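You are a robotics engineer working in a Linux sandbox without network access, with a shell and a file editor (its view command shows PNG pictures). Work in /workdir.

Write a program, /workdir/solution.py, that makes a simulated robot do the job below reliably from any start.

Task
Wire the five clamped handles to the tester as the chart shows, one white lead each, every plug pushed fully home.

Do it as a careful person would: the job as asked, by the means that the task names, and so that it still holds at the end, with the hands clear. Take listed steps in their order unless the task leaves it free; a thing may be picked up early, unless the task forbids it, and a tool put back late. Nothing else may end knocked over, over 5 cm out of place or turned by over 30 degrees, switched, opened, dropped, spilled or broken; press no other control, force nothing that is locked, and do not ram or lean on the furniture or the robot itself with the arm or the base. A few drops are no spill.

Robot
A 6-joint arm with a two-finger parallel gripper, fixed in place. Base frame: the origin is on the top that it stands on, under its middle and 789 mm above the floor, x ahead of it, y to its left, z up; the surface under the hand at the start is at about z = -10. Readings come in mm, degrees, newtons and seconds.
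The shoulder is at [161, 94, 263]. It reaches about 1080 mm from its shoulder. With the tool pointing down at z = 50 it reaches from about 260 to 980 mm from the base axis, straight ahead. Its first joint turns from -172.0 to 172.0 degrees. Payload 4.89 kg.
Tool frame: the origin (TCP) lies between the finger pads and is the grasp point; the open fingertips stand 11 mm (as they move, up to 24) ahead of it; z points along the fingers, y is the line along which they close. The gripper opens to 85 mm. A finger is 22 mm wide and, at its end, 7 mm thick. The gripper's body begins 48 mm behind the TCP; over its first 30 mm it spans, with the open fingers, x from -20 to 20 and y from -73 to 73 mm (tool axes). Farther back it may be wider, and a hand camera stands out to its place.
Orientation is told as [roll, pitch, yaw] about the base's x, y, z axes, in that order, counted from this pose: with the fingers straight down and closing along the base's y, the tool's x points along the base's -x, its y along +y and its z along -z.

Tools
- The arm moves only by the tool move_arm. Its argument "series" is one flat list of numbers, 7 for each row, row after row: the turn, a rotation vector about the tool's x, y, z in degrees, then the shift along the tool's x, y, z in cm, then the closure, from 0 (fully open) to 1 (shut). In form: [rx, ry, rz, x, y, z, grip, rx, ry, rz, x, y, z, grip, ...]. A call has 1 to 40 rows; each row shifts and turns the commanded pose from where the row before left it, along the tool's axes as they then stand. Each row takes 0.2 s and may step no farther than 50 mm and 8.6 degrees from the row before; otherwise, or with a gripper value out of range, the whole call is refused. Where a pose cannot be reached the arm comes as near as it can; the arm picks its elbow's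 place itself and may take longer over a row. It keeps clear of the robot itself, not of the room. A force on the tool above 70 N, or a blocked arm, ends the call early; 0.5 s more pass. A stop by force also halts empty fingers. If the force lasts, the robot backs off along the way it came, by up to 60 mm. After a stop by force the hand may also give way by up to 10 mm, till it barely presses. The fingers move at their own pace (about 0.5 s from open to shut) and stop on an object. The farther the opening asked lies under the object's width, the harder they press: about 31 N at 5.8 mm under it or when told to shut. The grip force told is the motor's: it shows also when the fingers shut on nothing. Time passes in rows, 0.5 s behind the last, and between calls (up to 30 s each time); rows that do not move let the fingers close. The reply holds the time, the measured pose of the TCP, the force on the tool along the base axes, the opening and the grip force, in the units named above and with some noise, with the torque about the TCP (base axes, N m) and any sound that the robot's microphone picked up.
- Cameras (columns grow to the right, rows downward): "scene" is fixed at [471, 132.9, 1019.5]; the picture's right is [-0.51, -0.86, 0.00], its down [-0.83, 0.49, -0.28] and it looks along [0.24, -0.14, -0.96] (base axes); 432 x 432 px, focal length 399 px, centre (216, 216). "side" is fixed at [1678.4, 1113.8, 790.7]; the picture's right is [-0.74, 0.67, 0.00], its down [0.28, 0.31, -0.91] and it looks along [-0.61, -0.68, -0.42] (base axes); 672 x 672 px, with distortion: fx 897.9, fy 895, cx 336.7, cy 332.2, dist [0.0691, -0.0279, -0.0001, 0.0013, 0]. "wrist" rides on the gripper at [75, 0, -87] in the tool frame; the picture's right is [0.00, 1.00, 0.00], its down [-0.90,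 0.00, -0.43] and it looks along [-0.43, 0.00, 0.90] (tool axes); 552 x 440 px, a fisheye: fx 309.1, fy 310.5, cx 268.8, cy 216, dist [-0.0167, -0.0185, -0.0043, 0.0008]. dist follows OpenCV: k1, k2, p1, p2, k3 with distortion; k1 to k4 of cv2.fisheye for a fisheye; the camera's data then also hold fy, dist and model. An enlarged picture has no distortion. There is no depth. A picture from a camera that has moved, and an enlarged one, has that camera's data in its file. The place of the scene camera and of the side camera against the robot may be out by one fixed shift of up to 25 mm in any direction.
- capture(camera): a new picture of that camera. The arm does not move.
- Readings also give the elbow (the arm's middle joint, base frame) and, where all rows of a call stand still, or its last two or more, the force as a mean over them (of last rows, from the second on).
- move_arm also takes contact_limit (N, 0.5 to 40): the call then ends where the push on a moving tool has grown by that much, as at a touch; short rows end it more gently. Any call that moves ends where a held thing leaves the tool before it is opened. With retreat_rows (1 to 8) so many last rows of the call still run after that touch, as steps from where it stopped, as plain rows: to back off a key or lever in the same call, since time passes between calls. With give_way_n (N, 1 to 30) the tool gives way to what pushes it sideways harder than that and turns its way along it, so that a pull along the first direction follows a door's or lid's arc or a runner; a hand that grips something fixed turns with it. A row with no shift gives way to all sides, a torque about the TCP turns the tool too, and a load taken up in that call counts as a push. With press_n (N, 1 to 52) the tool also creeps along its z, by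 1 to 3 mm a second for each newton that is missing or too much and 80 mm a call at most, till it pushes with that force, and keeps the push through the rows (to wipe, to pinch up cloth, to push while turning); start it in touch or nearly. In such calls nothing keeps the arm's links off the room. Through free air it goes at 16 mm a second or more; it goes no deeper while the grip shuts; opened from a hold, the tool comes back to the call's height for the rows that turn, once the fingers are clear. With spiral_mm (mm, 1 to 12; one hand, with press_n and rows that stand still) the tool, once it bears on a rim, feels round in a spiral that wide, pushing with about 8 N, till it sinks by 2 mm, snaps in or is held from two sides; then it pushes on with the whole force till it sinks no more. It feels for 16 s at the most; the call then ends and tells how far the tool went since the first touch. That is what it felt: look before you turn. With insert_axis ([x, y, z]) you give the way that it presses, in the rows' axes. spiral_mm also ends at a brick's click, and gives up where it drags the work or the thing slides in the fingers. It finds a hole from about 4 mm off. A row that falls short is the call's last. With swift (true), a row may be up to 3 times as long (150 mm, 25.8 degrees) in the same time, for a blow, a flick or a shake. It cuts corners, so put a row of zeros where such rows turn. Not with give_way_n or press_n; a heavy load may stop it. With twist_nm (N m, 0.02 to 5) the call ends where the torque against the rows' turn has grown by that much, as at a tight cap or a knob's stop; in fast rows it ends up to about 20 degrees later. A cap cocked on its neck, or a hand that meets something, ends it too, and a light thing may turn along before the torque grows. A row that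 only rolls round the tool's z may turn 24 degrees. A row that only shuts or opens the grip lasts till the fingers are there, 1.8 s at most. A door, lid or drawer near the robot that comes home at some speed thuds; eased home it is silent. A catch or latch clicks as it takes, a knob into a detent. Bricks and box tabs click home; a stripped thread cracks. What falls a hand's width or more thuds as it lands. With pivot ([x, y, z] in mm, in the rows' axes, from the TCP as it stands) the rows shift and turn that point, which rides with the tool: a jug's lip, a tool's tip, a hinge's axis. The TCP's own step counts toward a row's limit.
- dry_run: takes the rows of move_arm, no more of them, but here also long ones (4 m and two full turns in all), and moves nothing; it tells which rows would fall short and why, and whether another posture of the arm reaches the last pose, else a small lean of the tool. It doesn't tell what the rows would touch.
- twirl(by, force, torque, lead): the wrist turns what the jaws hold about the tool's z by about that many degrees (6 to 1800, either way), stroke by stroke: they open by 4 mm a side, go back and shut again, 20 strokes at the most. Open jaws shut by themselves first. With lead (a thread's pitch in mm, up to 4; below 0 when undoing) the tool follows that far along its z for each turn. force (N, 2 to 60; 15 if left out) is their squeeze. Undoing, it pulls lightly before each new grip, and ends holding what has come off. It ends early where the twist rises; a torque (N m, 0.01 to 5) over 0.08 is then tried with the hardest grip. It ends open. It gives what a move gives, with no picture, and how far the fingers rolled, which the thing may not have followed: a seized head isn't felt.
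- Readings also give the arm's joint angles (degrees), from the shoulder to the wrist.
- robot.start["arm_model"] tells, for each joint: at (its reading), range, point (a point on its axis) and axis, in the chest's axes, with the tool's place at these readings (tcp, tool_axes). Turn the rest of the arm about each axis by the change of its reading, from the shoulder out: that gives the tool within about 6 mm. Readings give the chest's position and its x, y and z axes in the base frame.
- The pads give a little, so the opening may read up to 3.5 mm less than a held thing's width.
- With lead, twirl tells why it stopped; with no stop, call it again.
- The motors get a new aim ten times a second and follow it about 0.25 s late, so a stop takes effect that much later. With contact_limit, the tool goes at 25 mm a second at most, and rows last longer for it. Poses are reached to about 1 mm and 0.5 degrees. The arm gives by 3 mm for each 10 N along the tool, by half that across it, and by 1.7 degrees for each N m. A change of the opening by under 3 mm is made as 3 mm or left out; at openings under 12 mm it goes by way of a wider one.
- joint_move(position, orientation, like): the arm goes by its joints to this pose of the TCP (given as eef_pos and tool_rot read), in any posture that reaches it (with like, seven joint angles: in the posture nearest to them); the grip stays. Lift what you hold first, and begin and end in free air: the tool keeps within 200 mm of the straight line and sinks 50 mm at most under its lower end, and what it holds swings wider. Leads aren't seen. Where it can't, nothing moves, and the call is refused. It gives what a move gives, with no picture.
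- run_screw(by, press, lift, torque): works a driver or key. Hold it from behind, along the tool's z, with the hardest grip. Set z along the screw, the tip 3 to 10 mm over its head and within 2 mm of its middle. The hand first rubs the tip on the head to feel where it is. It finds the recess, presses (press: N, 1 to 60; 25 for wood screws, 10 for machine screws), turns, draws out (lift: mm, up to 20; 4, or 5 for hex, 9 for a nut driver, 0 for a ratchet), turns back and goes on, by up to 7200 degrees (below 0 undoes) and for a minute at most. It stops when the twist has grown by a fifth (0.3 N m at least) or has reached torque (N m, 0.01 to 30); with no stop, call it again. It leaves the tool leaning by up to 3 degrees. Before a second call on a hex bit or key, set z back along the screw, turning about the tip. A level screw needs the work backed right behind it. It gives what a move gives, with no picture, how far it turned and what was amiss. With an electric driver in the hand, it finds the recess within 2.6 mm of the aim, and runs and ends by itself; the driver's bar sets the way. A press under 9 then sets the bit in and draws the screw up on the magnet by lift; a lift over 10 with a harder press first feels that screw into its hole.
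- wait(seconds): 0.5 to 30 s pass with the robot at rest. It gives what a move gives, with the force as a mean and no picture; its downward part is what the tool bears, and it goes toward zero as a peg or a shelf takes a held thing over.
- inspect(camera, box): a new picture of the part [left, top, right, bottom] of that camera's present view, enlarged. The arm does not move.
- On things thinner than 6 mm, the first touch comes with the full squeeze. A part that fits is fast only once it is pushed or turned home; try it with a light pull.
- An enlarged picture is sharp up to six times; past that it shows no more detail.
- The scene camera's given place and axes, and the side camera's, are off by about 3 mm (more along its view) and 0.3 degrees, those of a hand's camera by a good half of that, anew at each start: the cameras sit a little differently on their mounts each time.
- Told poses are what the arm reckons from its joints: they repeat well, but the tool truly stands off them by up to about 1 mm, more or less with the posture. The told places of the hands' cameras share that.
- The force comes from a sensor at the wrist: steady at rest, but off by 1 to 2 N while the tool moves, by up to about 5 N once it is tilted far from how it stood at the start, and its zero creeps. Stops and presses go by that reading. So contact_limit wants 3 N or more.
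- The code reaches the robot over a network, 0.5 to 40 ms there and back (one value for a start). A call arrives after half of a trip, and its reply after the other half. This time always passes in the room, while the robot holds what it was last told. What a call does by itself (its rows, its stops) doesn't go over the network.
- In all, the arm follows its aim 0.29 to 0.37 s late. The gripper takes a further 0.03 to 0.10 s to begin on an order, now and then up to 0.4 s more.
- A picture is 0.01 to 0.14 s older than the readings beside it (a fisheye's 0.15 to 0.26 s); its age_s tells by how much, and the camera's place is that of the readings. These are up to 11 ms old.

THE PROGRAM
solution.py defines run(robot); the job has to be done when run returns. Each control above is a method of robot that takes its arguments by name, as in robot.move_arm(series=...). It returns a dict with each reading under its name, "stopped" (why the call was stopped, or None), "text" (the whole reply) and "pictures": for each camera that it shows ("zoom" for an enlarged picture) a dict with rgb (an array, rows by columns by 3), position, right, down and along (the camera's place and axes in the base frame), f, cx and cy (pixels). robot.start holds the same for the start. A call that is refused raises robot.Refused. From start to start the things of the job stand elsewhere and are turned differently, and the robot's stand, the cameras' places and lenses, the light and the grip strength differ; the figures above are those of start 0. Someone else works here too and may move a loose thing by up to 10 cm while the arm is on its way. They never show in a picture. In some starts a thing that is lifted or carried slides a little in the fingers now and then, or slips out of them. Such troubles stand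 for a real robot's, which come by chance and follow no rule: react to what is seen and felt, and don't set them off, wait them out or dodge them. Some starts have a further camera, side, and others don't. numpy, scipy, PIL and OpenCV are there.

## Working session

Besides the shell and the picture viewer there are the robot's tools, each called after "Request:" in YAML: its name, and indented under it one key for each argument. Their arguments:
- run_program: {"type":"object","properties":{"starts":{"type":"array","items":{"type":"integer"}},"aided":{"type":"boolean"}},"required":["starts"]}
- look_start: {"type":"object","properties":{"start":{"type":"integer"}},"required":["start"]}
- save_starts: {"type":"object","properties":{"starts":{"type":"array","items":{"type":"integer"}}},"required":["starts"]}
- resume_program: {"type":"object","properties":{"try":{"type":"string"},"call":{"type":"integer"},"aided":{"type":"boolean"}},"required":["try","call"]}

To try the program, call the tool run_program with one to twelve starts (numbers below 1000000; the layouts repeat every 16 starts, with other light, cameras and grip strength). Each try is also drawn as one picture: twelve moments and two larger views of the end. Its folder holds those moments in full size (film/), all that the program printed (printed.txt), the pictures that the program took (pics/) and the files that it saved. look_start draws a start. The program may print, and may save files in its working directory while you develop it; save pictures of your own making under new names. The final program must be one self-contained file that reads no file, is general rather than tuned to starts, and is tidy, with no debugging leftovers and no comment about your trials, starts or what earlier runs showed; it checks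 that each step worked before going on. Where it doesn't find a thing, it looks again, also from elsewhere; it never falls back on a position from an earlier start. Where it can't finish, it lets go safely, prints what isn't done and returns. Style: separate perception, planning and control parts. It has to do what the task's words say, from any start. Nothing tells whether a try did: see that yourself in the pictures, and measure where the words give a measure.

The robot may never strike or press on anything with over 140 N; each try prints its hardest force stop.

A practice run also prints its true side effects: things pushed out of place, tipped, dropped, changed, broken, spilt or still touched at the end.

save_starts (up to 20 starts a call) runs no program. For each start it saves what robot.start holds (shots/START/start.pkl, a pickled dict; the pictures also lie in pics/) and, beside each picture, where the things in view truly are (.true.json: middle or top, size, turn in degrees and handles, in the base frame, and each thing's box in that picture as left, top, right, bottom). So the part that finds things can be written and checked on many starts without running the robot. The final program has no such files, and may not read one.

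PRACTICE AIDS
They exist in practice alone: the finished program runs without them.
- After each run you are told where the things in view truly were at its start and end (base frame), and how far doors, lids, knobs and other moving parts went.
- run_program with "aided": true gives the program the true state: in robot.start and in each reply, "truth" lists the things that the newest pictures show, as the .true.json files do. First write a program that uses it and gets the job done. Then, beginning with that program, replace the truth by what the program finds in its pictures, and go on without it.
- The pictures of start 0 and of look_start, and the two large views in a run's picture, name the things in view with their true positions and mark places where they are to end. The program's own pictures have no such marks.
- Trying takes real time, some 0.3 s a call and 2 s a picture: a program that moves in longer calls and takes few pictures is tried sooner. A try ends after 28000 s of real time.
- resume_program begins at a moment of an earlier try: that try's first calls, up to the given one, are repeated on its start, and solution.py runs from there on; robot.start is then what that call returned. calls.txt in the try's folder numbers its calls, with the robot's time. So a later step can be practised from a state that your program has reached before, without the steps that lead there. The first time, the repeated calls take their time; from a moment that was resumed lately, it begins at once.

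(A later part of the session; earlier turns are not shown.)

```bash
for n in ('nose_up', 'plug_advance'): watch(globals(), n, true_plug)
watch(Job, 'survey', keep)
for n in ('look_over', 'choose_lead', 'approach', 'close_on', 'put_down', 'find_free_end', 'push_home'): watch(Job, n)
watch(Job, 'carry', lambda a, r: overview() if a[0].arm.pose.R[2, 2] > -0.85 else None)
watch(Job, 'take_plug', enter=True); watch(Job, 'wire', enter=True)
for n in ('lay_out_lead', 'plug_in'): watch(Job, n, overview, True)
_init = Job.__init__
def init(self, robot): Spy.job = self; self.bench = None; _init(self, robot)
Job.__init__ = init
_run = run
def run(robot): _run(Spy(robot))
EOF
dev/build.sh dev/dbg.py; cat > /tmp/t6.py <<'EOF'
import sys; sys.path.insert(0,'/workdir/dev')
from data import *
for k in (16,18,19,20,21,22,23,25,26,27):
    d=f'/workdir/runs/009_start{k}'; S=survey_of(d); B=Bench.under(S.ports); W=Workspace(Kinematics(load(k-16)),B); out=[]
    t=time.time()
    for tag,area in (('far', FAR_END), ('near', NEAR_END)):
        p=pickle.load(open(glob.glob(d+f'/s*_{tag}.pkl')[0],'rb'))
        M=TopMap([View(p,S.correction)],B,area,1.0,B.fixtures()+hand_screens(tool_of(p),26)); P=M.plugs()
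        for q in P:
            g=moving_grasp(W,M,P,q)
            if not g: out.append('none%s'%B.local(q.p)[:2].round()); continue
            R=Routes(W,g.held); a=R.aloft(g.tool.shifted(25*UP)); b=a and R.lay_out(a[-1],-250,70); c=a and R.lay_out(a[-1],-170,150)
            out.append('%.1f:%s,%s,%s'%(g.cost,a and len(a),b and len(b),c and len(c)))
    print(k,' '.join(out),round(time.time()-t,1))
    R=Routes(W,fingers_at(45).inverse()); out=[]
    for i,h in enumerate([1,3,0,4,2]):
        x=B.local(S.ports[i])[0]
        for r in (R.to_port(R.tool(min(x+70,150),105,46,-50),S.ports[i]),R.to_handle(R.tool(x-160,105,46,-130),S.ports[i],S.handles[h])):
            out.append(r and '%d/%d/%d'%(len(r),*np.min(W.room(r,12),axis=1)))
        W.add_cord(S.ports[i],S.handles[h])
    print('   ',out,[W.room([looking(B.world(e), B.chart().world([0, 0, 40]), B.R[:, 1])],85)[0][0].round() for e in Job.CHART_VIEWS])
EOF
python3 /tmp/t6.py | sed 's/np.float64//g'
```

```text
16 0.0:15,45,45 0.0:16,38,38 0.0:15,43,43 3.7:17,45,45 3.9:17,44,43 5.1:17,46,45 0.0:15,53,53 0.0:15,51,51 1.0:15,43,43 0.0:15,45,46 3.4
    ['35/26/500', '23/27/500', '35/26/43', '23/27/93', '35/26/43', '24/27/39', '35/26/43', '24/14/36', '35/26/43', '24/27/33'] [(28.0), (33.0), (46.0)]
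18 0.0:16,48,48 0.0:15,45,45 10.8:19,43,43 1.5:17,52,51 2.7:18,49,49 1.4:15,34,32 0.0:15,43,43 2.3:16,45,45 2.3:17,42,42 0.4:16,42,42 3.2
    ['34/26/500', '23/28/500', '35/26/43', '23/28/94', '35/26/43', '24/28/40', '35/26/43', '24/13/37', '35/26/43', '24/28/33'] [(22.0), (23.0), (40.0)]
19 0.0:15,53,53 8.3:17,45,45 7.0:17,44,44 2.0:15,55,55 none[403.  21.] 7.9:18,48,48 2.0:17,42,42 0.4:16,42,42 3.5:15,41,41 8.2:16,43,43 2.9
    ['35/26/500', '23/27/500', '35/26/43', '23/27/94', '35/26/43', '24/27/40', '35/26/43', '24/14/37', '35/26/43', '24/27/33'] [(20.0), (25.0), (41.0)]
20 12.2:17,41,35 0.6:17,45,45 0.0:16,45,44 none[203. 102.] 4.3:18,46,47 none[411.  55.] 1.0:18,46,46 0.0:15,45,45 0.0:15,41,41 4.5:18,56,56 3.1
    ['35/27/500', '23/27/500', '35/26/43', '23/27/94', '35/26/43', '24/28/40', '35/26/43', '24/14/37', '35/26/43', '24/27/33'] [(23.0), (29.0), (43.0)]
21 0.4:17,45,44 none[402.  78.] 3.9:18,47,47 6.8:18,46,46 2.3:16,48,48 0.0:16,44,44 0.4:17,49,49 1.4:17,50,50 2.8
    ['35/26/500', '23/28/500', '35/26/43', '23/28/94', '35/26/43', '24/28/40', '35/26/43', '24/14/37', '35/26/43', '24/28/33'] [(29.0), (34.0), (47.0)]
22 2.6:19,42,42 0.0:18,44,44 0.0:15,51,51 0.0:15,51,51 0.4:17,48,48 none[416.  78.] 0.4:16,49,49 1.0:16,51,51 0.0:16,48,48 1.9:17,45,45 3.5
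    ['35/27/500', '23/27/500', '35/26/42', '23/26/93', '35/26/42', '24/27/39', '35/26/42', '24/14/36', '35/26/42', '24/27/33'] [(22.0), (28.0), (42.0)]
23 0.0:15,40,40 1.0:15,40,40 2.3:17,49,48 none[398.  18.] 14.8:20,40,40 0.4:16,51,50 0.0:15,48,48 1.6:15,38,38 2.4:16,50,50 2.0:16,50,50 3.1
    ['34/26/500', '23/28/500', '35/26/43', '23/27/93', '35/26/43', '24/28/39', '35/26/43', '24/13/36', '35/26/43', '24/27/33'] [(22.0), (23.0), (40.0)]
25 0.0:15,44,44 0.0:15,44,44 1.9:17,45,45 1.6:16,48,48 1.7:17,49,48 none[393.  88.] 11.6:17,47,47 1.5:16,43,43 0.6:16,43,43 0.0:15,43,43 3.2
    ['34/26/500', '23/26/500', '35/26/43', '23/27/93', '35/26/42', '24/26/39', '35/26/42', '24/14/36', '35/26/42', '24/26/33'] [(21.0), (22.0), (39.0)]
26 0.0:16,47,47 0.0:16,45,44 0.4:17,47,47 1.0:18,50,50 0.0:15,46,46 none[-190.  107.] none[-213.   98.] 1.4:16,51,51 0.4:16,52,52 2.8
    ['35/27/500', '23/28/500', '35/26/43', '23/28/93', '35/26/43', '24/28/39', '35/26/43', '24/13/36', '35/26/43', '24/28/33'] [(31.0), (32.0), (49.0)]
27 0.0:15,49,48 2.0:15,46,46 0.0:16,47,46 0.0:16,48,48 1.0:17,48,48 none[422.  95.] 1.9:17,43,43 0.0:15,44,44 0.0:16,46,46 0.0:15,45,45 3.5
    ['35/26/500', '23/27/500', '35/26/43', '23/27/93', '35/26/43', '24/27/39', '35/26/43', '24/14/36', '35/26/43', '24/27/33'] [(22.0), (27.0), (42.0)]
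```

```bash
cd /workdir && ls && ls dev && wc -l dev/*.py
```

```text
__pycache__
dev
pics
runs
shots
solution.py
start0
v
base.py
benches.pkl
benches.py
build.sh
data.py
dbg.py
e1.py
e2.py
e3.py
e4.py
e5.py
e6.py
e7.py
geo.py
lib.py
m.py
p0_head.py
p1_view.py
p2_rig.py
p3_top.py
p4_kin.py
p5_plan.py
p5b_grasp.py
p6_ctl.py
p7_job.py
    92 dev/base.py
    13 dev/benches.py
    25 dev/data.py
    86 dev/dbg.py
    22 dev/e1.py
    35 dev/e2.py
    35 dev/e3.py
    25 dev/e4.py
    60 dev/e5.py
    15 dev/e6.py
    34 dev/e7.py
    13 dev/geo.py
  1360 dev/lib.py
    14 dev/m.py
   121 dev/p0_head.py
   153 dev/p1_view.py
   107 dev/p2_rig.py
   177 dev/p3_top.py
    90 dev/p4_kin.py
   145 dev/p5_plan.py
   173 dev/p5b_grasp.py
   114 dev/p6_ctl.py
   280 dev/p7_job.py
  3189 total
```

```bash
cd /workdir && cat dev/p0_head.py dev/p1_view.py dev/p2_rig.py
```

```text
"""Wire five clamped handles to the burn-in tester as the chart shows.

Lengths are in mm and angles in degrees; places are in the robot's base frame unless
they are called bench coordinates (see Bench).
"""
import itertools
from dataclasses import dataclass

import cv2
import numpy as np
from scipy import ndimage
from scipy.optimize import least_squares, linear_sum_assignment
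from scipy.spatial.transform import Rotation

# ======================================================================================
# Geometry
# ======================================================================================

UP = np.array([0.0, 0.0, 1.0])
TOOL_DOWN = np.diag([-1.0, 1.0, -1.0])


def unit(v):
    v = np.asarray(v, float)
    return v / np.maximum(np.linalg.norm(v, axis=-1, keepdims=True), 1e-12)


def norm(v):
    return np.linalg.norm(v, axis=-1)


def level(v):
    """The horizontal part of a vector."""
    return np.asarray(v, float) * [1.0, 1.0, 0.0]


def turn(axis, degrees):
    return Rotation.from_rotvec(unit(axis) * np.radians(degrees)).as_matrix()


def heading(degrees):
    """Level unit vectors, turned from x about z."""
    angle = np.radians(degrees)
    return np.stack([np.cos(angle), np.sin(angle), 0 * angle], axis=-1)


def angle_between(a, b):
    return float(np.degrees(np.arccos(np.clip(unit(a) @ unit(b), -1, 1))))


def axes_from(z, x):
    """Right-handed axes with this z, and with x as near to the given one as can be."""
    z = unit(z)
    x = unit(np.asarray(x, float) - z * np.dot(x, z))
    return np.column_stack([x, np.cross(z, x), z])


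@dataclass(eq=False)
class Pose:
    """A place p with axes R (as columns)."""
    p: np.ndarray
    R: np.ndarray

    def world(self, points):
        return np.asarray(points, float) @ self.R.T + self.p

    def local(self, points):
        return (np.asarray(points, float) - self.p) @ self.R

    def shifted(self, by):
        return Pose(self.p + by, self.R)

    def carrying(self, other):
        return Pose(self.world(other.p), self.R @ other.R)

    def inverse(self):
        return Pose(-self.p @ self.R, self.R.T)

    def turn_to(self, other):
        """The rotation vector (degrees, own axes) that leads to the other pose's axes."""
        return Rotation.from_matrix(self.R.T @ other.R).as_rotvec(degrees=True)


ORIGIN = Pose(np.zeros(3), np.eye(3))


@dataclass
class Box:
    """A box between two corners, given in a frame."""
    frame: Pose
    low: tuple
    high: tuple

    def distance(self, points):
        local = self.frame.local(points)
        over = np.maximum(self.low - local, local - self.high)
        return norm(np.maximum(over, 0)) + np.minimum(over.max(-1), 0)

    def hides(self, eye, points, margin=0.0):
        """Whether it cuts the lines of sight from the eye to the points."""
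        start = self.frame.local(eye)
        sight = self.frame.local(points) - start + 1e-9
        cuts = (self.low - start - margin) / sight, (self.high - start + margin) / sight
        enter, leave = np.minimum(*cuts).max(-1), np.maximum(*cuts).min(-1)
        return np.maximum(enter, 0) < np.minimum(leave, 1)


def pose_with(point, at, R):
    """The pose with axes R whose own point lies at a given place."""
    return Pose(np.asarray(at, float) - R @ point, R)


def between(a, b, step, degrees, pivot=(0.0, 0.0, 0.0)):
    """Even steps from pose a (left out) to pose b; the pivot goes in a straight line."""
    start, end, rotation = a.world(pivot), b.world(pivot), a.turn_to(b)
    count = max(1, int(np.ceil(max(norm(end - start) / step, norm(rotation) / degrees))))
    shares = np.arange(1, count + 1) / count
    turns = Rotation.from_rotvec(np.outer(shares, rotation), degrees=True).as_matrix()
    return [pose_with(pivot, start + s * (end - start), a.R @ t) for s, t in zip(shares, turns)]


# ======================================================================================
# Perception
# ======================================================================================

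class View:
    """A picture together with the camera that took it."""

    def __init__(self, picture, correction=ORIGIN):
        self.rgb = np.ascontiguousarray(picture["rgb"], dtype=np.uint8)
        axes = np.column_stack([picture["right"], picture["down"], picture["along"]])
        self.told = Pose(np.array(picture["position"], float),
                         Rotation.from_matrix(axes).as_matrix())
        self.pose = self.told.carrying(correction)
        self.focal = np.array([picture["f"], picture.get("fy", picture["f"])], float)
        self.centre = np.array([picture["cx"], picture["cy"]], float) - 0.5
        self.fisheye = picture["dist"] if picture.get("model") == "fisheye" else None
        self.size = np.array(self.rgb.shape[1::-1])

    def pixels_of(self, local):
        """Pixels of points given in the camera's axes."""
        if self.fisheye is None:
            scale = 1 / np.maximum(local[..., 2], 1e-3)
        else:
            radius = np.maximum(norm(local[..., :2]), 1e-9)
            theta = np.minimum(np.arctan2(radius, local[..., 2]), 1.4)
            bend = sum(k * theta ** (2 * i + 2) for i, k in enumerate(self.fisheye))
            scale = theta * (1 + bend) / radius
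        return self.centre + self.focal * local[..., :2] * scale[..., None]

    def project(self, points):
        return self.pixels_of(self.pose.local(points))

    def shows(self, points, margin=0):
        pixels = self.project(points)
        return np.all((pixels >= margin) & (pixels <= self.size - 1 - margin), axis=-1)

    def rays(self, pixels):
        """Directions through pixels of a picture without distortion."""
        flat = (np.asarray(pixels, float) - self.centre) / self.focal
        return unit(np.concatenate([flat, np.ones_like(flat[..., :1])], -1) @ self.pose.R.T)

    def at_height(self, pixels, z):
        rays = self.rays(pixels)
        return self.pose.p + rays * (z - self.pose.p[2]) / np.minimum(rays[..., 2:], -1e-3)

    def colours(self, points):
        """The picture's colours at a two-dimensional array of points."""
        pixels = np.clip(self.project(points), -9, 9999).astype(np.float32)
        return cv2.remap(self.rgb, pixels[..., 0], pixels[..., 1], cv2.INTER_LINEAR)


def saturation(rgb):
    rgb = np.asarray(rgb, float)
    return 1 - rgb.min(-1) / np.maximum(rgb.max(-1), 1)


# ---- sockets -------------------------------------------------------------------------

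class Spot:
    """A dark, level, round spot; place and radius are those at 100 mm under the camera."""

    def __init__(self, view, place, radius):
        self.view, self.place, self.radius = view, place, radius
        self.pixel, self.ray = view.project(place), unit(place - view.pose.p)
        ring = place + 1.75 * radius * heading(np.arange(0, 360, 15))
        self.surround = np.median(view.colours(ring[None])[0], axis=0)
        self.on_white = saturation(self.surround) < 0.25 and self.surround.min() > 100
        self.on_colour = saturation(self.surround) > 0.12 and self.surround.max() > 80


def round_spots(view):
    """All dark spots that are circles when seen from straight above."""
    height = view.pose.p[2] - 100
    gain = 2
    value = cv2.resize(cv2.GaussianBlur(view.rgb.max(2), (0, 0), 0.6), None, fx=gain, fy=gain,
                       interpolation=cv2.INTER_CUBIC)
    groups = []
    for threshold in range(50, 240, 12):
        outlines, family = cv2.findContours((value < threshold).astype(np.uint8),
                                            cv2.RETR_CCOMP, cv2.CHAIN_APPROX_NONE)
        for i, outline in enumerate(outlines):
            if family[0, i, 3] >= 0 or not 18 <= len(outline) <= 1500:
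                continue
            pixels = (outline[:, 0] + 0.5) / gain - 0.5
            if view.rays(pixels[0])[2] > -0.25:
                continue
            rim = view.at_height(pixels, height)[:, :2]
            mean = rim.mean(0)
            fit = np.linalg.lstsq(np.column_stack([2 * (rim - mean), np.ones(len(rim))]),
                                  norm(rim - mean) ** 2, rcond=None)[0]
            centre = mean + fit[:2]
            radii = norm(rim - centre)
            if radii.std() > 0.075 * radii.mean() or norm(fit[:2]) > 0.3 * radii.mean():
                continue
            circle = np.append(centre, radii.mean())
            group = next((g for g in groups if norm(g[-1][:2] - centre) < 0.4 * circle[2]
                          and circle[2] < 1.4 * g[-1][2]), None)
            if group is None:
                groups.append([circle])
            else:
                group.append(circle)
    circles = [np.median(group, axis=0) for group in groups if len(group) >= 2]
    return [Spot(view, np.array([x, y, height]), radius) for x, y, radius in circles]


def port_row(view):
    """The pixels of the straightest even row of five like spots on white, or None."""
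    spots = [spot for spot in round_spots(view) if spot.on_white]
    best, best_error = None, 0.12
    places = np.array([s.place for s in spots])
    radii = np.array([s.radius for s in spots])
    for a, b in itertools.combinations(spots, 2):
        pitch, radius = norm(a.place - b.place) / 4, (a.radius + b.radius) / 2
        if not 5 < pitch / radius < 11:
            continue
        misses = norm(np.linspace(a.place, b.place, 5)[:, None] - places) / pitch
        misses[:, np.abs(np.log(radii / radius)) > 0.3] = 1
        error = misses.min(1).max()
        if error < best_error:
            best, best_error = np.array([spots[i].pixel for i in misses.argmin(1)]), error
    return best


def triangulate(spots):
    """The point nearest to the lines of sight of spots from several views."""
    across = [np.eye(3) - np.outer(spot.ray, spot.ray) for spot in spots]
    return np.linalg.solve(sum(across), sum(a @ s.view.pose.p for a, s in zip(across, spots)))


def match_spots(spots, radius, height):
    """Groups the spots that show, in three views or more, one and the same socket of about
    this radius and height. The best groups come first."""
    eyes, rays = np.array([s.view.pose.p for s in spots]), np.array([s.ray for s in spots])
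    sizes = np.array([s.radius for s in spots]) / 100
    matches = []
    for a, b in itertools.combinations(spots, 2):
        if a.view is b.view or angle_between(a.ray, b.ray) < 15:
            continue
        point = triangulate([a, b])
        misses = norm(np.cross(point - eyes, rays))
        fits = (misses < 6) & (np.abs(sizes * (eyes[:, 2] - point[2]) / radius - 1) < 0.35)
        best_of_view = {spots[i].view: i for i in np.argsort(-misses) if fits[i]}
        members = list(best_of_view.values())
        if len(members) >= 3 and abs(point[2] - height) < 50:
            matches.append((len(members) - misses[members].mean() / 6, point, members))
    groups = []
    for _, point, members in sorted(matches, key=lambda match: -match[0]):
        if all(norm(point - other) > 20 and not set(members) & set(taken)
               for other, taken in groups):
            groups.append((point, members))
    return [[spots[i] for i in members] for _, members in groups]


# ---- the rig -------------------------------------------------------------------------

PORT_HEIGHT = 50.0
HANDLE_HEIGHT = 182.0


class Bench(Pose):
    """Bench coordinates: the origin is on the top under the middle port, x runs along the
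    ports away from the robot, y from the handles towards the bench's front edge."""

    @classmethod
    def under(cls, ports):
        middle = np.mean(ports, axis=0)
        along = unit(level(ports[0] - ports[-1]))
        return cls(middle - PORT_HEIGHT * UP, axes_from(UP, along * np.sign(along @ middle)))

    def chart(self):
        """The chart's frame: the middle of its lower edge, with y out of its face."""
        return self.carrying(Pose(np.array([-303.0, -115.0, 25.0]), turn([1, 0, 0], 12)))

    def fixtures(self):
        """What is fixed round the tester."""
        return [Box(self, (-900, -900, -60), (440, 170, 0)),         # top
                Box(self, (-155, -22, 0), (155, 52, 50)),            # tester
                Box(self, (-173, -4, 0), (173, 34, 6)),              # its flanges
                Box(self, (-155, -126, 0), (155, -78, 47)),          # clamp
                Box(self, (-173, -134, 0), (173, -68, 6)),           # its flanges
                Box(self, (-136, -118, 0), (136, -86, 181)),         # handles
                Box(self.chart(), (-127, -8, -25), (127, 2, 254)),
                Box(self, (-232, -150, 0), (-200, -88, 6)),          # the chart's feet
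                Box(self, (-406, -150, 0), (-374, -88, 6)),
                Box(self, (-900, -500, 0), (440, -150, 18)),         # conveyor
                Box(self, (300, -177, 0), (335, -148, 45)),          # its light barrier
                Box(self, (370, -500, 0), (440, -150, 60)),          # its end stop
                Box(self, (-690, -260, 0), (-590, -150, 1500)),      # mast beside the robot
                Box(ORIGIN, (-155, -320, 50), (155, 132, 95)),       # robot's plate
                Box(ORIGIN, (-110, -110, 0), (110, 110, 50))]        # and its foot


@dataclass
class Survey:
    """The sockets, each row from left to right as read from the front, the handles' colours
    and the correction of the hand camera's mounting."""
    ports: np.ndarray
    handles: np.ndarray
    colours: np.ndarray
    correction: Pose


def survey_sockets(spots, bench):
    """Fits a Survey to the spots of several views; None if they do not settle it."""
    sightings = []
    for groups in (match_spots([s for s in spots if s.on_white], 9.0, bench.p[2] + PORT_HEIGHT),
                   match_spots([s for s in spots if s.on_colour], 3.0, bench.p[2] + HANDLE_HEIGHT)):
        sightings += sorted(groups[:5], key=lambda group: -bench.local(triangulate(group))[0])
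    if len(sightings) < 10:
        return None

    def unpack(x):
        turned = Rotation.from_rotvec(x[3:6], degrees=True).as_matrix()
        return Pose(x[:3], turned), x[6:].reshape(-1, 3)

    def misses(x):
        correction, sockets = unpack(x)
        pixels = [s.view.pixels_of(s.view.told.carrying(correction).local(socket)) - s.pixel
                  for socket, group in zip(sockets, sightings) for s in group]
        return np.concatenate([np.ravel(pixels) / 0.4, x[:3] / 2.0, x[3:6] / 0.2])

    guess = np.ravel([triangulate(group) for group in sightings])
    fit = least_squares(misses, np.concatenate([np.zeros(6), guess]), loss="soft_l1")
    correction, sockets = unpack(fit.x)
    crooked = max(norm(row - np.linspace(row[0], row[-1], 5)).max() for row in np.split(sockets, 2))
    if np.median(np.abs(fit.fun)) > 1.5 or crooked > 6:
        return None
    colours = [np.median([s.surround for s in group], axis=0) for group in sightings[5:]]
    return Survey(sockets[:5], sockets[5:], np.array(colours), correction)


def chart_colours(view, bench):
    """The colours of the chart's five swatches from port 1 down, or None."""
    x, z = np.meshgrid(np.arange(-170, 171), np.arange(290, -30, -1))
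    face = view.colours(bench.chart().world(np.stack([x, 0 * x, z], axis=-1))).astype(float)
    paper = np.percentile(face[70:250, 80:260].reshape(-1, 3), 70, axis=0)
    face = cv2.GaussianBlur(face, (0, 0), 0.7) * 200 / np.maximum(paper, 1)
    white = (saturation(face) < 0.2) & (face.min(-1) > 130)
    patches, count = ndimage.label(ndimage.binary_opening(
        (saturation(face) > 0.25) & (face.max(-1) > 70), np.ones((9, 9))))
    swatches = []
    for i in range(1, count + 1):
        patch = patches == i
        border = ndimage.maximum_filter(patch, 13) & ~ndimage.maximum_filter(patch, 5)
        if 400 < patch.sum() < 2500 and white[border].mean() > 0.6:
            swatches.append((x[patch].mean(), np.median(face[patch], axis=0) * paper / 200))
    if len(swatches) != 5 or np.ptp([across for across, _ in swatches]) > 30:
        return None
    return np.array([colour for _, colour in swatches])


def pair_by_colour(swatches, handles):
    """For each swatch, the number of the handle of its hue."""
    def hues(colours):
        return cv2.cvtColor(np.float32([colours]), cv2.COLOR_RGB2HSV)[0, :, 0]

    apart = (hues(swatches)[:, None] - hues(handles) + 180) % 360 - 180
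    return linear_sum_assignment(apart ** 2)[1]
```

```bash
cd /workdir && cat dev/p3_top.py dev/p4_kin.py dev/p5_plan.py
```

```text
# ---- leads on the top ----------------------------------------------------------------

# A plug's own frame lies in the middle of its body, with x along the pin.
PLUG_WIDTH = 12.0
BODY_END = 12.0
PIN_END = 21.0
CORD_WIDTH = 4.0


def plug_pattern():
    """Points round a lying plug, weighted up where it is white and down where it is not."""
    fields = [((-10, -5, 0, 5, 10), (0, 4.3), 1.0),                 # body
              ((-10, -5, 0, 5, 10), (8.5,), -0.5),                  # beside it
              ((-19, -16, 16, 19), (6,), -0.4),                     # off its shoulders
              ((-17, -15), (2.6,), 0.15), ((15, 17), (2.6,), -0.15),  # relief, thicker than pin
              ((-26, -24), (1,), 0.15), ((24, 26), (1,), -0.15)]      # cord, at one end only
    return np.array([(x, side * y, weight / (2 * len(xs) * len(ys)))
                     for xs, ys, weight in fields for x in xs for y in ys for side in (-1, 1)])


@dataclass(eq=False)
class Plug(Pose):
    """A lying plug with the part of its cord that is in sight, and the plug at its end."""
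    cord: np.ndarray = None
    partner: "Plug" = None


class TopMap:
    """How white each cell of a part of the top is, from 0 to 1, as seen from one place."""

    def __init__(self, views, bench, area, cell, screens):
        self.eye, self.cell = views[0].pose.p, cell
        self.frame = bench.shifted(bench.R @ [*area[0], PLUG_WIDTH / 2])
        x, y = np.meshgrid(*(np.arange(0, side, cell) for side in np.subtract(area[1], area[0])))
        self.points = self.frame.world(np.stack([x, y, 0 * x], axis=-1))
        red, shown = np.zeros(x.shape, np.float32), np.zeros(x.shape, bool)
        for view in views:
            inside = view.shows(self.points, 1)
            red[inside] = view.colours(self.points)[inside, 0]
            shown |= inside
        hidden = np.any([box.hides(self.eye, self.points[::2, ::2], 1.5) for box in screens], axis=0)
        self.seen = shown & ~hidden.repeat(2, 0).repeat(2, 1)[:x.shape[0], :x.shape[1]]
        red = cv2.GaussianBlur(red, (0, 0), 0.6)
        red[~self.seen] = np.median(red[self.seen]) if self.seen.any() else 0
        ground = ndimage.grey_opening(red, int(34 / cell))
        peak = ndimage.maximum_filter(red, int(9 / cell))
        self.white = np.clip(1.25 * (red - ground) / np.maximum(peak - ground, 50 + 0.5 * ground), 0, 1)

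    def sample(self, image, points):
        cells = np.moveaxis(self.frame.local(points)[..., 1::-1], -1, 0) / self.cell
        return ndimage.map_coordinates(image, cells, output=float, order=1)

    def whiteness(self, points):
        return self.sample(self.white, points)

    def matches(self, places, angles, pattern):
        """A pattern's score at each place under each angle."""
        offsets = (pattern[:, :1] * heading(angles)[:, None]
                   + pattern[:, 1:2] * heading(angles + 90)[:, None])
        return self.whiteness(places[:, None, None] + offsets) @ pattern[:, 2]

    def plugs(self):
        """The plugs that lie here, each with its cord traced."""
        thickness = ndimage.distance_transform_edt(self.white > 0.5) * self.cell
        skip = int(np.ceil(0.9 / self.cell))
        places = self.points[::skip, ::skip][thickness[::skip, ::skip] > 4.8][:4000]
        angles, plugs = np.arange(0, 360, 10), []
        scores = self.matches(places, angles, plug_pattern())
        while scores.size and scores.max() > 0.68:
            i, j = np.unravel_index(scores.argmax(), scores.shape)
            plugs.append(self.fit_body(places[i], angles[j]))
            local = np.abs(plugs[-1].local(places))
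            scores[(local[:, 0] < 22) & (local[:, 1] < 9.5)] = 0
        for plug in plugs:
            plug.cord, plug.partner = self.trace(plug, [p for p in plugs if p is not plug])
        return plugs

    def fit_body(self, place, angle):
        """Centres a rough find between the edges of the plug's body."""
        reach = np.arange(-2.0, 3.6, 0.25)

        def shift(starts, way, half):
            lines = [self.whiteness(starts[:, None] + side * (half + reach)[:, None] * way)
                     for side in (1, -1)]
            ahead, behind = (0.25 * np.minimum.accumulate(line, axis=1).sum(1) for line in lines)
            usual = np.median([ahead, behind])
            return np.where(ahead + behind < 2 * usual + 0.8, (ahead - behind) / 2,
                            np.where(ahead < behind, ahead - usual, usual - behind))

        stations = np.linspace(-8.5, 8.5, 12)
        for _ in range(4):
            along, across = heading(angle), heading(angle + 90)
            slope, aside = np.polyfit(stations, shift(place + np.outer(stations, along), across,
                                                      PLUG_WIDTH / 2), 1)
            ahead = shift(place + np.outer([-4.8, -4.4, 4.4, 4.8], across), along, BODY_END).mean()
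            place, angle = place + aside * across + ahead * along, angle + np.degrees(slope)
        return Plug(place, turn(UP, angle))

    def trace(self, plug, others):
        """Follows a plug's cord, straight over crossings, to another plug or out of sight."""
        step, bends = 3.0, np.arange(-21, 22, 3.0)
        ahead = np.arange(1, 6)
        path = [plug.world([-PIN_END, 0, 0])]
        angle = np.degrees(np.arctan2(-plug.R[1, 0], -plug.R[0, 0]))
        for _ in range(140):
            angles = angle + bends[:, None, None] + bends[:, None] * (ahead - 1)
            arcs = path[-1] + step * np.cumsum(heading(angles), axis=-2)
            white = np.mean([self.whiteness(arcs + aside * heading(angles + 90))
                             for aside in (-1.2, 0, 1.2)], axis=0)
            score = (np.minimum.accumulate(white, axis=-1).mean(-1)
                     - 0.0005 * bends[:, None] ** 2 - 0.0005 * bends ** 2)
            i, j = np.unravel_index(score.argmax(), score.shape)
            if white[i, j, 0] < 0.3:
                break
            path.append(arcs[i, j, 0])
            angle += bends[i]
            for other in others:
                if (norm(other.world([-PIN_END + 2, 0, 0]) - path[-1]) < 4
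                        and other.R[:, 0] @ heading(angle) > 0.5):
                    return np.array(path), other
        return np.array(path), None


# ---- a plug from close by ------------------------------------------------------------

def face_on(view, plug, xs, ys, z):
    """The picture resampled on a grid in the plug's frame: rows are y, columns are x."""
    x, y = np.meshgrid(xs, ys)
    return view.colours(plug.world(np.stack([x, y, z + 0 * x], axis=-1))).astype(np.float32)


def nose_up(view, plug):
    """How steeply a lying plug's pin rises, told by how its body widens towards the camera.

    Returns the angle, or 0 where the body's edges are not clean."""
    xs, ys = np.arange(-8.5, 8.6, 0.25), np.arange(-9, 9.01, 0.04)
    red = face_on(view, plug, xs, ys, 4.0)[..., 0]
    rise = ndimage.gaussian_filter(red, (2.5, 1), order=(1, 0))
    middle, slopes = len(ys) // 2, []
    for edge in (ys[rise[:middle].argmax(0)], ys[middle + rise[middle:].argmin(0)]):
        slope, offset = np.polyfit(xs, edge, 1)
        if np.std(edge - slope * xs - offset) > 0.05:
            return 0.0
        slopes.append(slope)
    height = plug.local(view.pose.p)[2] - 4.0
    return float(np.degrees(np.arctan((slopes[1] - slopes[0]) * height / PLUG_WIDTH)))


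def resting(plug, angle):
    """The pose of a plug that lies with its pin raised by that angle."""
    lift = 10 * abs(np.sin(np.radians(angle)))
    return Pose(plug.p + lift * UP, plug.R @ turn([0, 1, 0], -angle))


def plug_advance(view, plug):
    """How far a plug that faces the camera stands ahead of this pose along its pin, found by
    its outline; and how plain that outline is, from 0 to 1."""
    cell = 0.1
    xs, ys = np.arange(-26, 32, cell), np.arange(-10, 10, cell)
    image = face_on(view, plug, xs, ys, 4.0)
    d_x, d_y = (ndimage.gaussian_filter(image, (1.2, 1.2, 0), order=order)
                for order in ((0, 1, 0), (1, 0, 0)))
    corner = [(10 + 2 * c, 4 + 2 * s, c, s) for c, s, _ in heading(np.arange(0, 81, 10))]
    outline = corner + [(-x, y, -c, s) for x, y, c, s in corner[2:]]
    outline += [(BODY_END, y, 1, 0) for y in np.arange(0.5, 4, 0.5)]
    outline += [(x, 2.65, 0, 1) for x in np.arange(13, 18)]
    x, y, c, s = np.array(outline + [(x, -y, c, -s) for x, y, c, s in outline]).T
    ahead, aside, scale = (grid.reshape(-1, 1) for grid in np.meshgrid(
        np.arange(-10, 10, 0.1), np.arange(-1.5, 1.6, 0.1), (0.94, 0.97, 1.0, 1.03)))
    at = (np.rint((scale * y + aside - ys[0]) / cell).astype(int),
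          np.rint((scale * x + ahead - xs[0]) / cell).astype(int))
    across = norm(d_x[at] * c[:, None] + d_y[at] * s[:, None])
    along = norm(d_y[at] * c[:, None] - d_x[at] * s[:, None])
    scores = (np.maximum(across - along, 0) / (across + 3)).mean(1)
    return float(ahead[scores.argmax(), 0]), float(scores.max())


# ======================================================================================
# Planning
# ======================================================================================

FINGER_TIP = 23.5
CAMERA_MOUNT = Pose(np.array([75.0, 0.0, -87.0]), axes_from([-0.4294, 0, 0.9031], [0, 1, 0]))
CLEAR_SIGHT = 7.0       # the middle of the camera's free view leans so far towards the fingers


def hand_balls(opening):
    """Balls (x, y, z, radius; tool axes) that cover the hand, but for the fingers' ends."""
    half = opening / 2
    back = np.interp(opening, [25, 55, 85], [0, 3, 12])
    pairs = [(x, half + 6, z - back, 8) for x in (-5, 5) for z in (4, -8)]
    pairs += [(0, half + 8, -26 - back, 16), (0, half + 22, -34 - back, 14),
              (0, half / 2 + 38, -53 - back, 15), (0, half / 4 + 52, -73 - back, 15)]
    middle = [(0, 0, -76, 28), (0, 0, -102, 40), (0, 0, -130, 42), (0, 0, -160, 42),
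              (0, 0, -190, 44), (-40, 0, -106, 25), (82, 0, -103, 20), (55, 0, -120, 14)]
    return np.array(pairs + [(x, -y, z, r) for x, y, z, r in pairs] + middle, float)


def hand_screens(tool, opening):
    """Boxes round what the hand's camera sees of the hand itself."""
    half = opening / 2
    parts = [((-12, half, -20), (12, half + 8, FINGER_TIP)),
             ((-20, half, -80), (20, half + 20, -12)), ((-20, 0, -80), (20, 73, -30))]
    return [Box(tool, low, high) for low, high in parts] + [
        Box(tool, (low[0], -high[1], low[2]), (high[0], -low[1], high[2])) for low, high in parts]


def looking(eye, target, down):
    """The tool's pose that aims its camera from the eye at the target."""
    along = unit(target - eye)
    return Pose(eye, axes_from(along, np.cross(down, along))).carrying(CAMERA_MOUNT.inverse())


class Kinematics:
    """The arm's geometry, in the elbow-up posture that it starts in."""

    def __init__(self, reading):
        model = reading["arm_model"]
        point, axis = np.array(model["point"]), np.array(model["axis"])
        self.root = point[0] + reading["chest position"]
        sides = (point - point[0]) @ axis[1]
        flat = point - np.outer(sides, axis[1])
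        self.upper_side, self.fore_side, self.wrist_side = sides[[1, 3, 6]]
        self.upper, self.fore = norm(flat[3] - flat[1]), norm(flat[4] - flat[3])
        self.neck = abs((point[6] - point[5]) @ axis[5])
        self.hand = abs((model["tcp"] - point[5]) @ axis[6])
        self.limits = np.delete(np.array(model["range"]), 2, axis=0)

    def solve(self, places, axes):
        """For many tool poses: joint angles, and balls round the wrist and the long links."""
        x_tool, y_tool, z_tool = axes.transpose(2, 0, 1)
        wrist = places - self.hand * z_tool
        x, y, _ = (wrist - self.root).T
        swing = np.arctan2(y, x) - np.arcsin(np.minimum(self.wrist_side / np.hypot(x, y), 1))
        out = np.column_stack([np.cos(swing), np.sin(swing), 0 * swing])
        left = np.column_stack([-np.sin(swing), np.cos(swing), 0 * swing])
        pitch = np.arctan2(-(z_tool * out).sum(1), -z_tool[:, 2])
        neck = out * np.cos(pitch)[:, None] - np.outer(np.sin(pitch), UP)
        corner = wrist - self.neck * neck
        far, high = ((corner - self.root) * out).sum(1), corner[:, 2] - self.root[2]
        bend = np.arccos(np.clip((far ** 2 + high ** 2 - self.upper ** 2 - self.fore ** 2)
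                                 / (2 * self.upper * self.fore), -1, 1))
        lift = np.arctan2(far, high) - np.arctan2(self.fore * np.sin(bend),
                                                  self.upper + self.fore * np.cos(bend))
        joints = np.degrees(np.column_stack([
            swing, lift, bend, lift + bend - pitch,
            np.arccos(np.clip((z_tool * left).sum(1), -1, 1)),
            np.arctan2((y_tool * neck).sum(1), -(x_tool * neck).sum(1))]))
        elbow = self.root + self.upper * (out * np.sin(lift)[:, None] + np.outer(np.cos(lift), UP))
        fore_end = corner - (self.wrist_side - self.fore_side) * left
        shoulder = self.root + self.upper_side * left

        def chain(*links):
            return np.concatenate([
                np.pad(np.linspace(a, b, count, axis=1), ((0, 0), (0, 0), (0, 1)),
                       constant_values=radius) for a, b, count, radius in links], axis=1)

        wrist_balls = chain((wrist + 25 * z_tool, wrist - 25 * z_tool, 2, 46),
                            (wrist - 40 * neck, corner - 25 * neck, 3, 46),
                            (corner - 45 * left, fore_end - 25 * left, 4, 46))
        link_balls = chain((fore_end + 60 * unit(elbow - fore_end), elbow, 8, 46),
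                           (shoulder, elbow + self.upper_side * left, 9, 56),
                           (self.root + 0 * left, shoulder + 15 * left, 4, 70),
                           (self.root + 0 * left, self.root + 0 * left - 140 * UP, 3, 76))
        return joints, wrist_balls, link_balls


class Workspace:
    """Knows what the arm must keep clear of, and finds ways through it."""

    def __init__(self, kinematics, bench):
        self.kinematics, self.bench = kinematics, bench
        self.fixtures = bench.fixtures()
        self.cords = np.zeros((0, 3))

    def distance(self, points):
        """How far points are from the fixed things."""
        return np.min([box.distance(points) for box in self.fixtures], axis=0)

    def add_cord(self, port, handle):
        """Notes the arch that a wired lead is likely to make."""
        share = np.linspace(0, 1, 9)[:, None]
        arch = np.linspace(port, handle, 9) + (30 + 320 * share * (1 - share)) * UP
        self.cords = np.vstack([self.cords, arch])

    def cord_space(self):
        if not len(self.cords):
            return []
        cords = self.bench.local(self.cords)
        return [Box(self.bench, cords.min(0) - 30, cords.max(0) + 30)]

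    def room(self, poses, opening):
        """For each pose: the room to spare from fixed things, from the robot itself and from
        the joints' ends (under 0: not allowed), and the room from plugged-in cords."""
        places, axes = np.array([q.p for q in poses]), np.array([q.R for q in poses])
        joints, wrist, links = self.kinematics.solve(places, axes)
        low, high = self.kinematics.limits.T
        play = np.minimum(joints - np.maximum(low + 4, [-180, -90, 16, -90, 20, -180]),
                          np.minimum(high - 4, [180, 120, 153, 240, 158, 180]) - joints)
        hand = np.tile(hand_balls(opening), (len(poses), 1, 1))
        hand[..., :3] = places[:, None] + hand[..., :3] @ axes.transpose(0, 2, 1)
        arm = np.concatenate([wrist, links[:, :17]], axis=1)

        def apart(a, b):
            return (norm(a[:, :, None, :3] - b[:, None, :, :3])
                    - a[:, :, None, 3] - b[:, None, :, 3]).min((1, 2))

        fixed = np.min([3 * play.min(1), apart(hand, links) - 15,
                        apart(wrist[:, :5], links[:, 8:]) - 25,
                        (self.distance(hand[..., :3]) - 1.15 * hand[..., 3]).min(1),
                        (self.distance(arm[..., :3]) - arm[..., 3]).min(1) - 8], axis=0)
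        if not len(self.cords):
            return fixed, np.full(len(poses), 500.0)
        cords = np.pad(self.cords, ((0, 0), (0, 1)))[None]
        return fixed, apart(np.concatenate([hand, wrist, links[:, :5]], axis=1), cords)

    def sweep(self, stations, step):
        """Rows through the stations' places. The fingers' direction changes evenly between
        stations, and so does the last joint, which therefore never runs into its ends."""
        def rolls(poses):
            return self.kinematics.solve(np.array([q.p for q in poses]),
                                         np.array([q.R for q in poses]))[0][:, 5]

        rows = []
        for a, b in zip(stations, stations[1:]):
            first, last = rolls([a, b])
            count = int(max(norm(b.p - a.p) / step, norm(a.turn_to(b)) / 8)) + 1
            while True:
                shares = np.arange(1, count + 1) / count
                leg = [Pose(a.p + s * (b.p - a.p),
                            axes_from((1 - s) * a.R[:, 2] + s * b.R[:, 2], [1, 0, 0]))
                       for s in shares]
                wanted = first + shares * (last - first)
                leg = [Pose(q.p, q.R @ turn(UP, miss)) for q, miss in zip(leg, wanted - rolls(leg))]
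                widest = max(norm(q.turn_to(r)) for q, r in zip([a] + leg, leg))
                if widest < 8.4 or count > 150:
                    break
                count = int(count * widest / 8.2) + 1
            rows += leg
        return rows

    def way(self, start, goal, opening, step=45.0):
        """A clear way as rows: straight if it can be, else by a rise. None if there is none."""
        ends = self.room([start, goal], opening)
        if ends[0][1] < 0:
            return None
        best, least = None, np.inf
        heights = [None] + [self.bench.p[2] + z for z in (120, 200, 290, 350, 420)]
        for height, aside in itertools.product(heights, (0, 1, 2)):
            stations = [start, goal]
            if height is not None:
                stations[1:1] = [self.within_reach(q.shifted(UP * (height - q.p[2])), opening)
                                 for q in (start, goal) if q.p[2] < height - 5]
            if aside:
                at = 1 + (height is not None and start.p[2] < height - 5)
                leg = self.sweep(stations[at - 1:at + 1], 45.0)
                middle = leg[len(leg) // 2]
                place = self.bench.local(middle.p)
                place[:2] = np.clip(place[0], -170, 120), (place[1], 130)[aside - 1]
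                stations.insert(at, Pose(self.bench.world(place), axes_from(-UP, middle.R[:, 0])))
            length = sum(norm(a.p - b.p) for a, b in zip(stations, stations[1:]))
            if length >= least:
                continue
            rows = self.sweep(stations, 20.0)
            fixed, cords = self.room(rows, opening)
            if fixed.min() < min(0, ends[0].min() - 1):
                continue
            away = np.array([[norm(q.p - end.p) for end in (start, goal)] for q in rows])
            tight = np.minimum((ends[0] + 0.2 * away).min(1), 18) - fixed
            brush = np.minimum((ends[1] + 0.2 * away).min(1), 35) - cords
            cost = length + 40 * max(tight.max(), 0) + 25 * max(brush.max(), 0)
            if cost < least:
                best, least = stations, cost
        return best and self.sweep(best, step)

    def within_reach(self, pose, opening):
        """The pose, drawn in towards the robot as far as the arm's length demands."""
        inward = -unit(level(pose.p))
        poses = [pose.shifted(inward * by) for by in range(0, 200, 10)]
        joints = self.kinematics.solve(np.array([q.p for q in poses]),
                                       np.array([q.R for q in poses]))[0]
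        return poses[int(np.argmax(joints[:, 2] > 22))]

    def viewpoints(self, points, distance, opening, start, used=()):
        """Tool poses that show the points from above, the best first: those that hide few of
        them, need little turning from the start and differ from the used poses."""
        target = points.mean(0)
        sight = turn([0, 1, 0], -CLEAR_SIGHT)[:, 2]
        poses, costs = [], []
        for tilt, side in [(0, 0), *itertools.product((12, 24, 36), range(0, 360, 45))]:
            lean = turn(self.bench.R @ heading(side), tilt)
            for yaw in range(0, 360, 30):
                axes = lean @ turn(UP, yaw) @ self.bench.R @ TOOL_DOWN @ turn([0, 1, 0], CLEAR_SIGHT)
                poses.append(pose_with(CAMERA_MOUNT.p + distance * sight, target, axes))
                costs.append((tilt / 12) ** 2)
        fixed, cords = self.room(poses, opening)
        screens, ranked = self.fixtures + self.cord_space(), []
        for pose, cost, spare in zip(poses, costs, np.minimum(fixed, cords - 15)):
            if spare < 12:
                continue
            camera = pose.carrying(CAMERA_MOUNT)
            local = camera.local(points)
            hidden = np.any([box.hides(camera.p, points)
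                             for box in screens + hand_screens(pose, opening)], axis=0)
            hidden |= np.any(np.abs(local[:, :2]) > local[:, 2:] * [1.0, 0.72], axis=1)
            alike = sum(max(0, 1 - norm(camera.p - old.world(CAMERA_MOUNT.p)) / (0.4 * distance))
                        for old in used)
            ranked.append((cost + 60 * hidden.mean() + 20 * alike + norm(start.turn_to(pose)) / 60,
                           len(ranked), pose))
        return [pose for *_, pose in sorted(ranked)]
```

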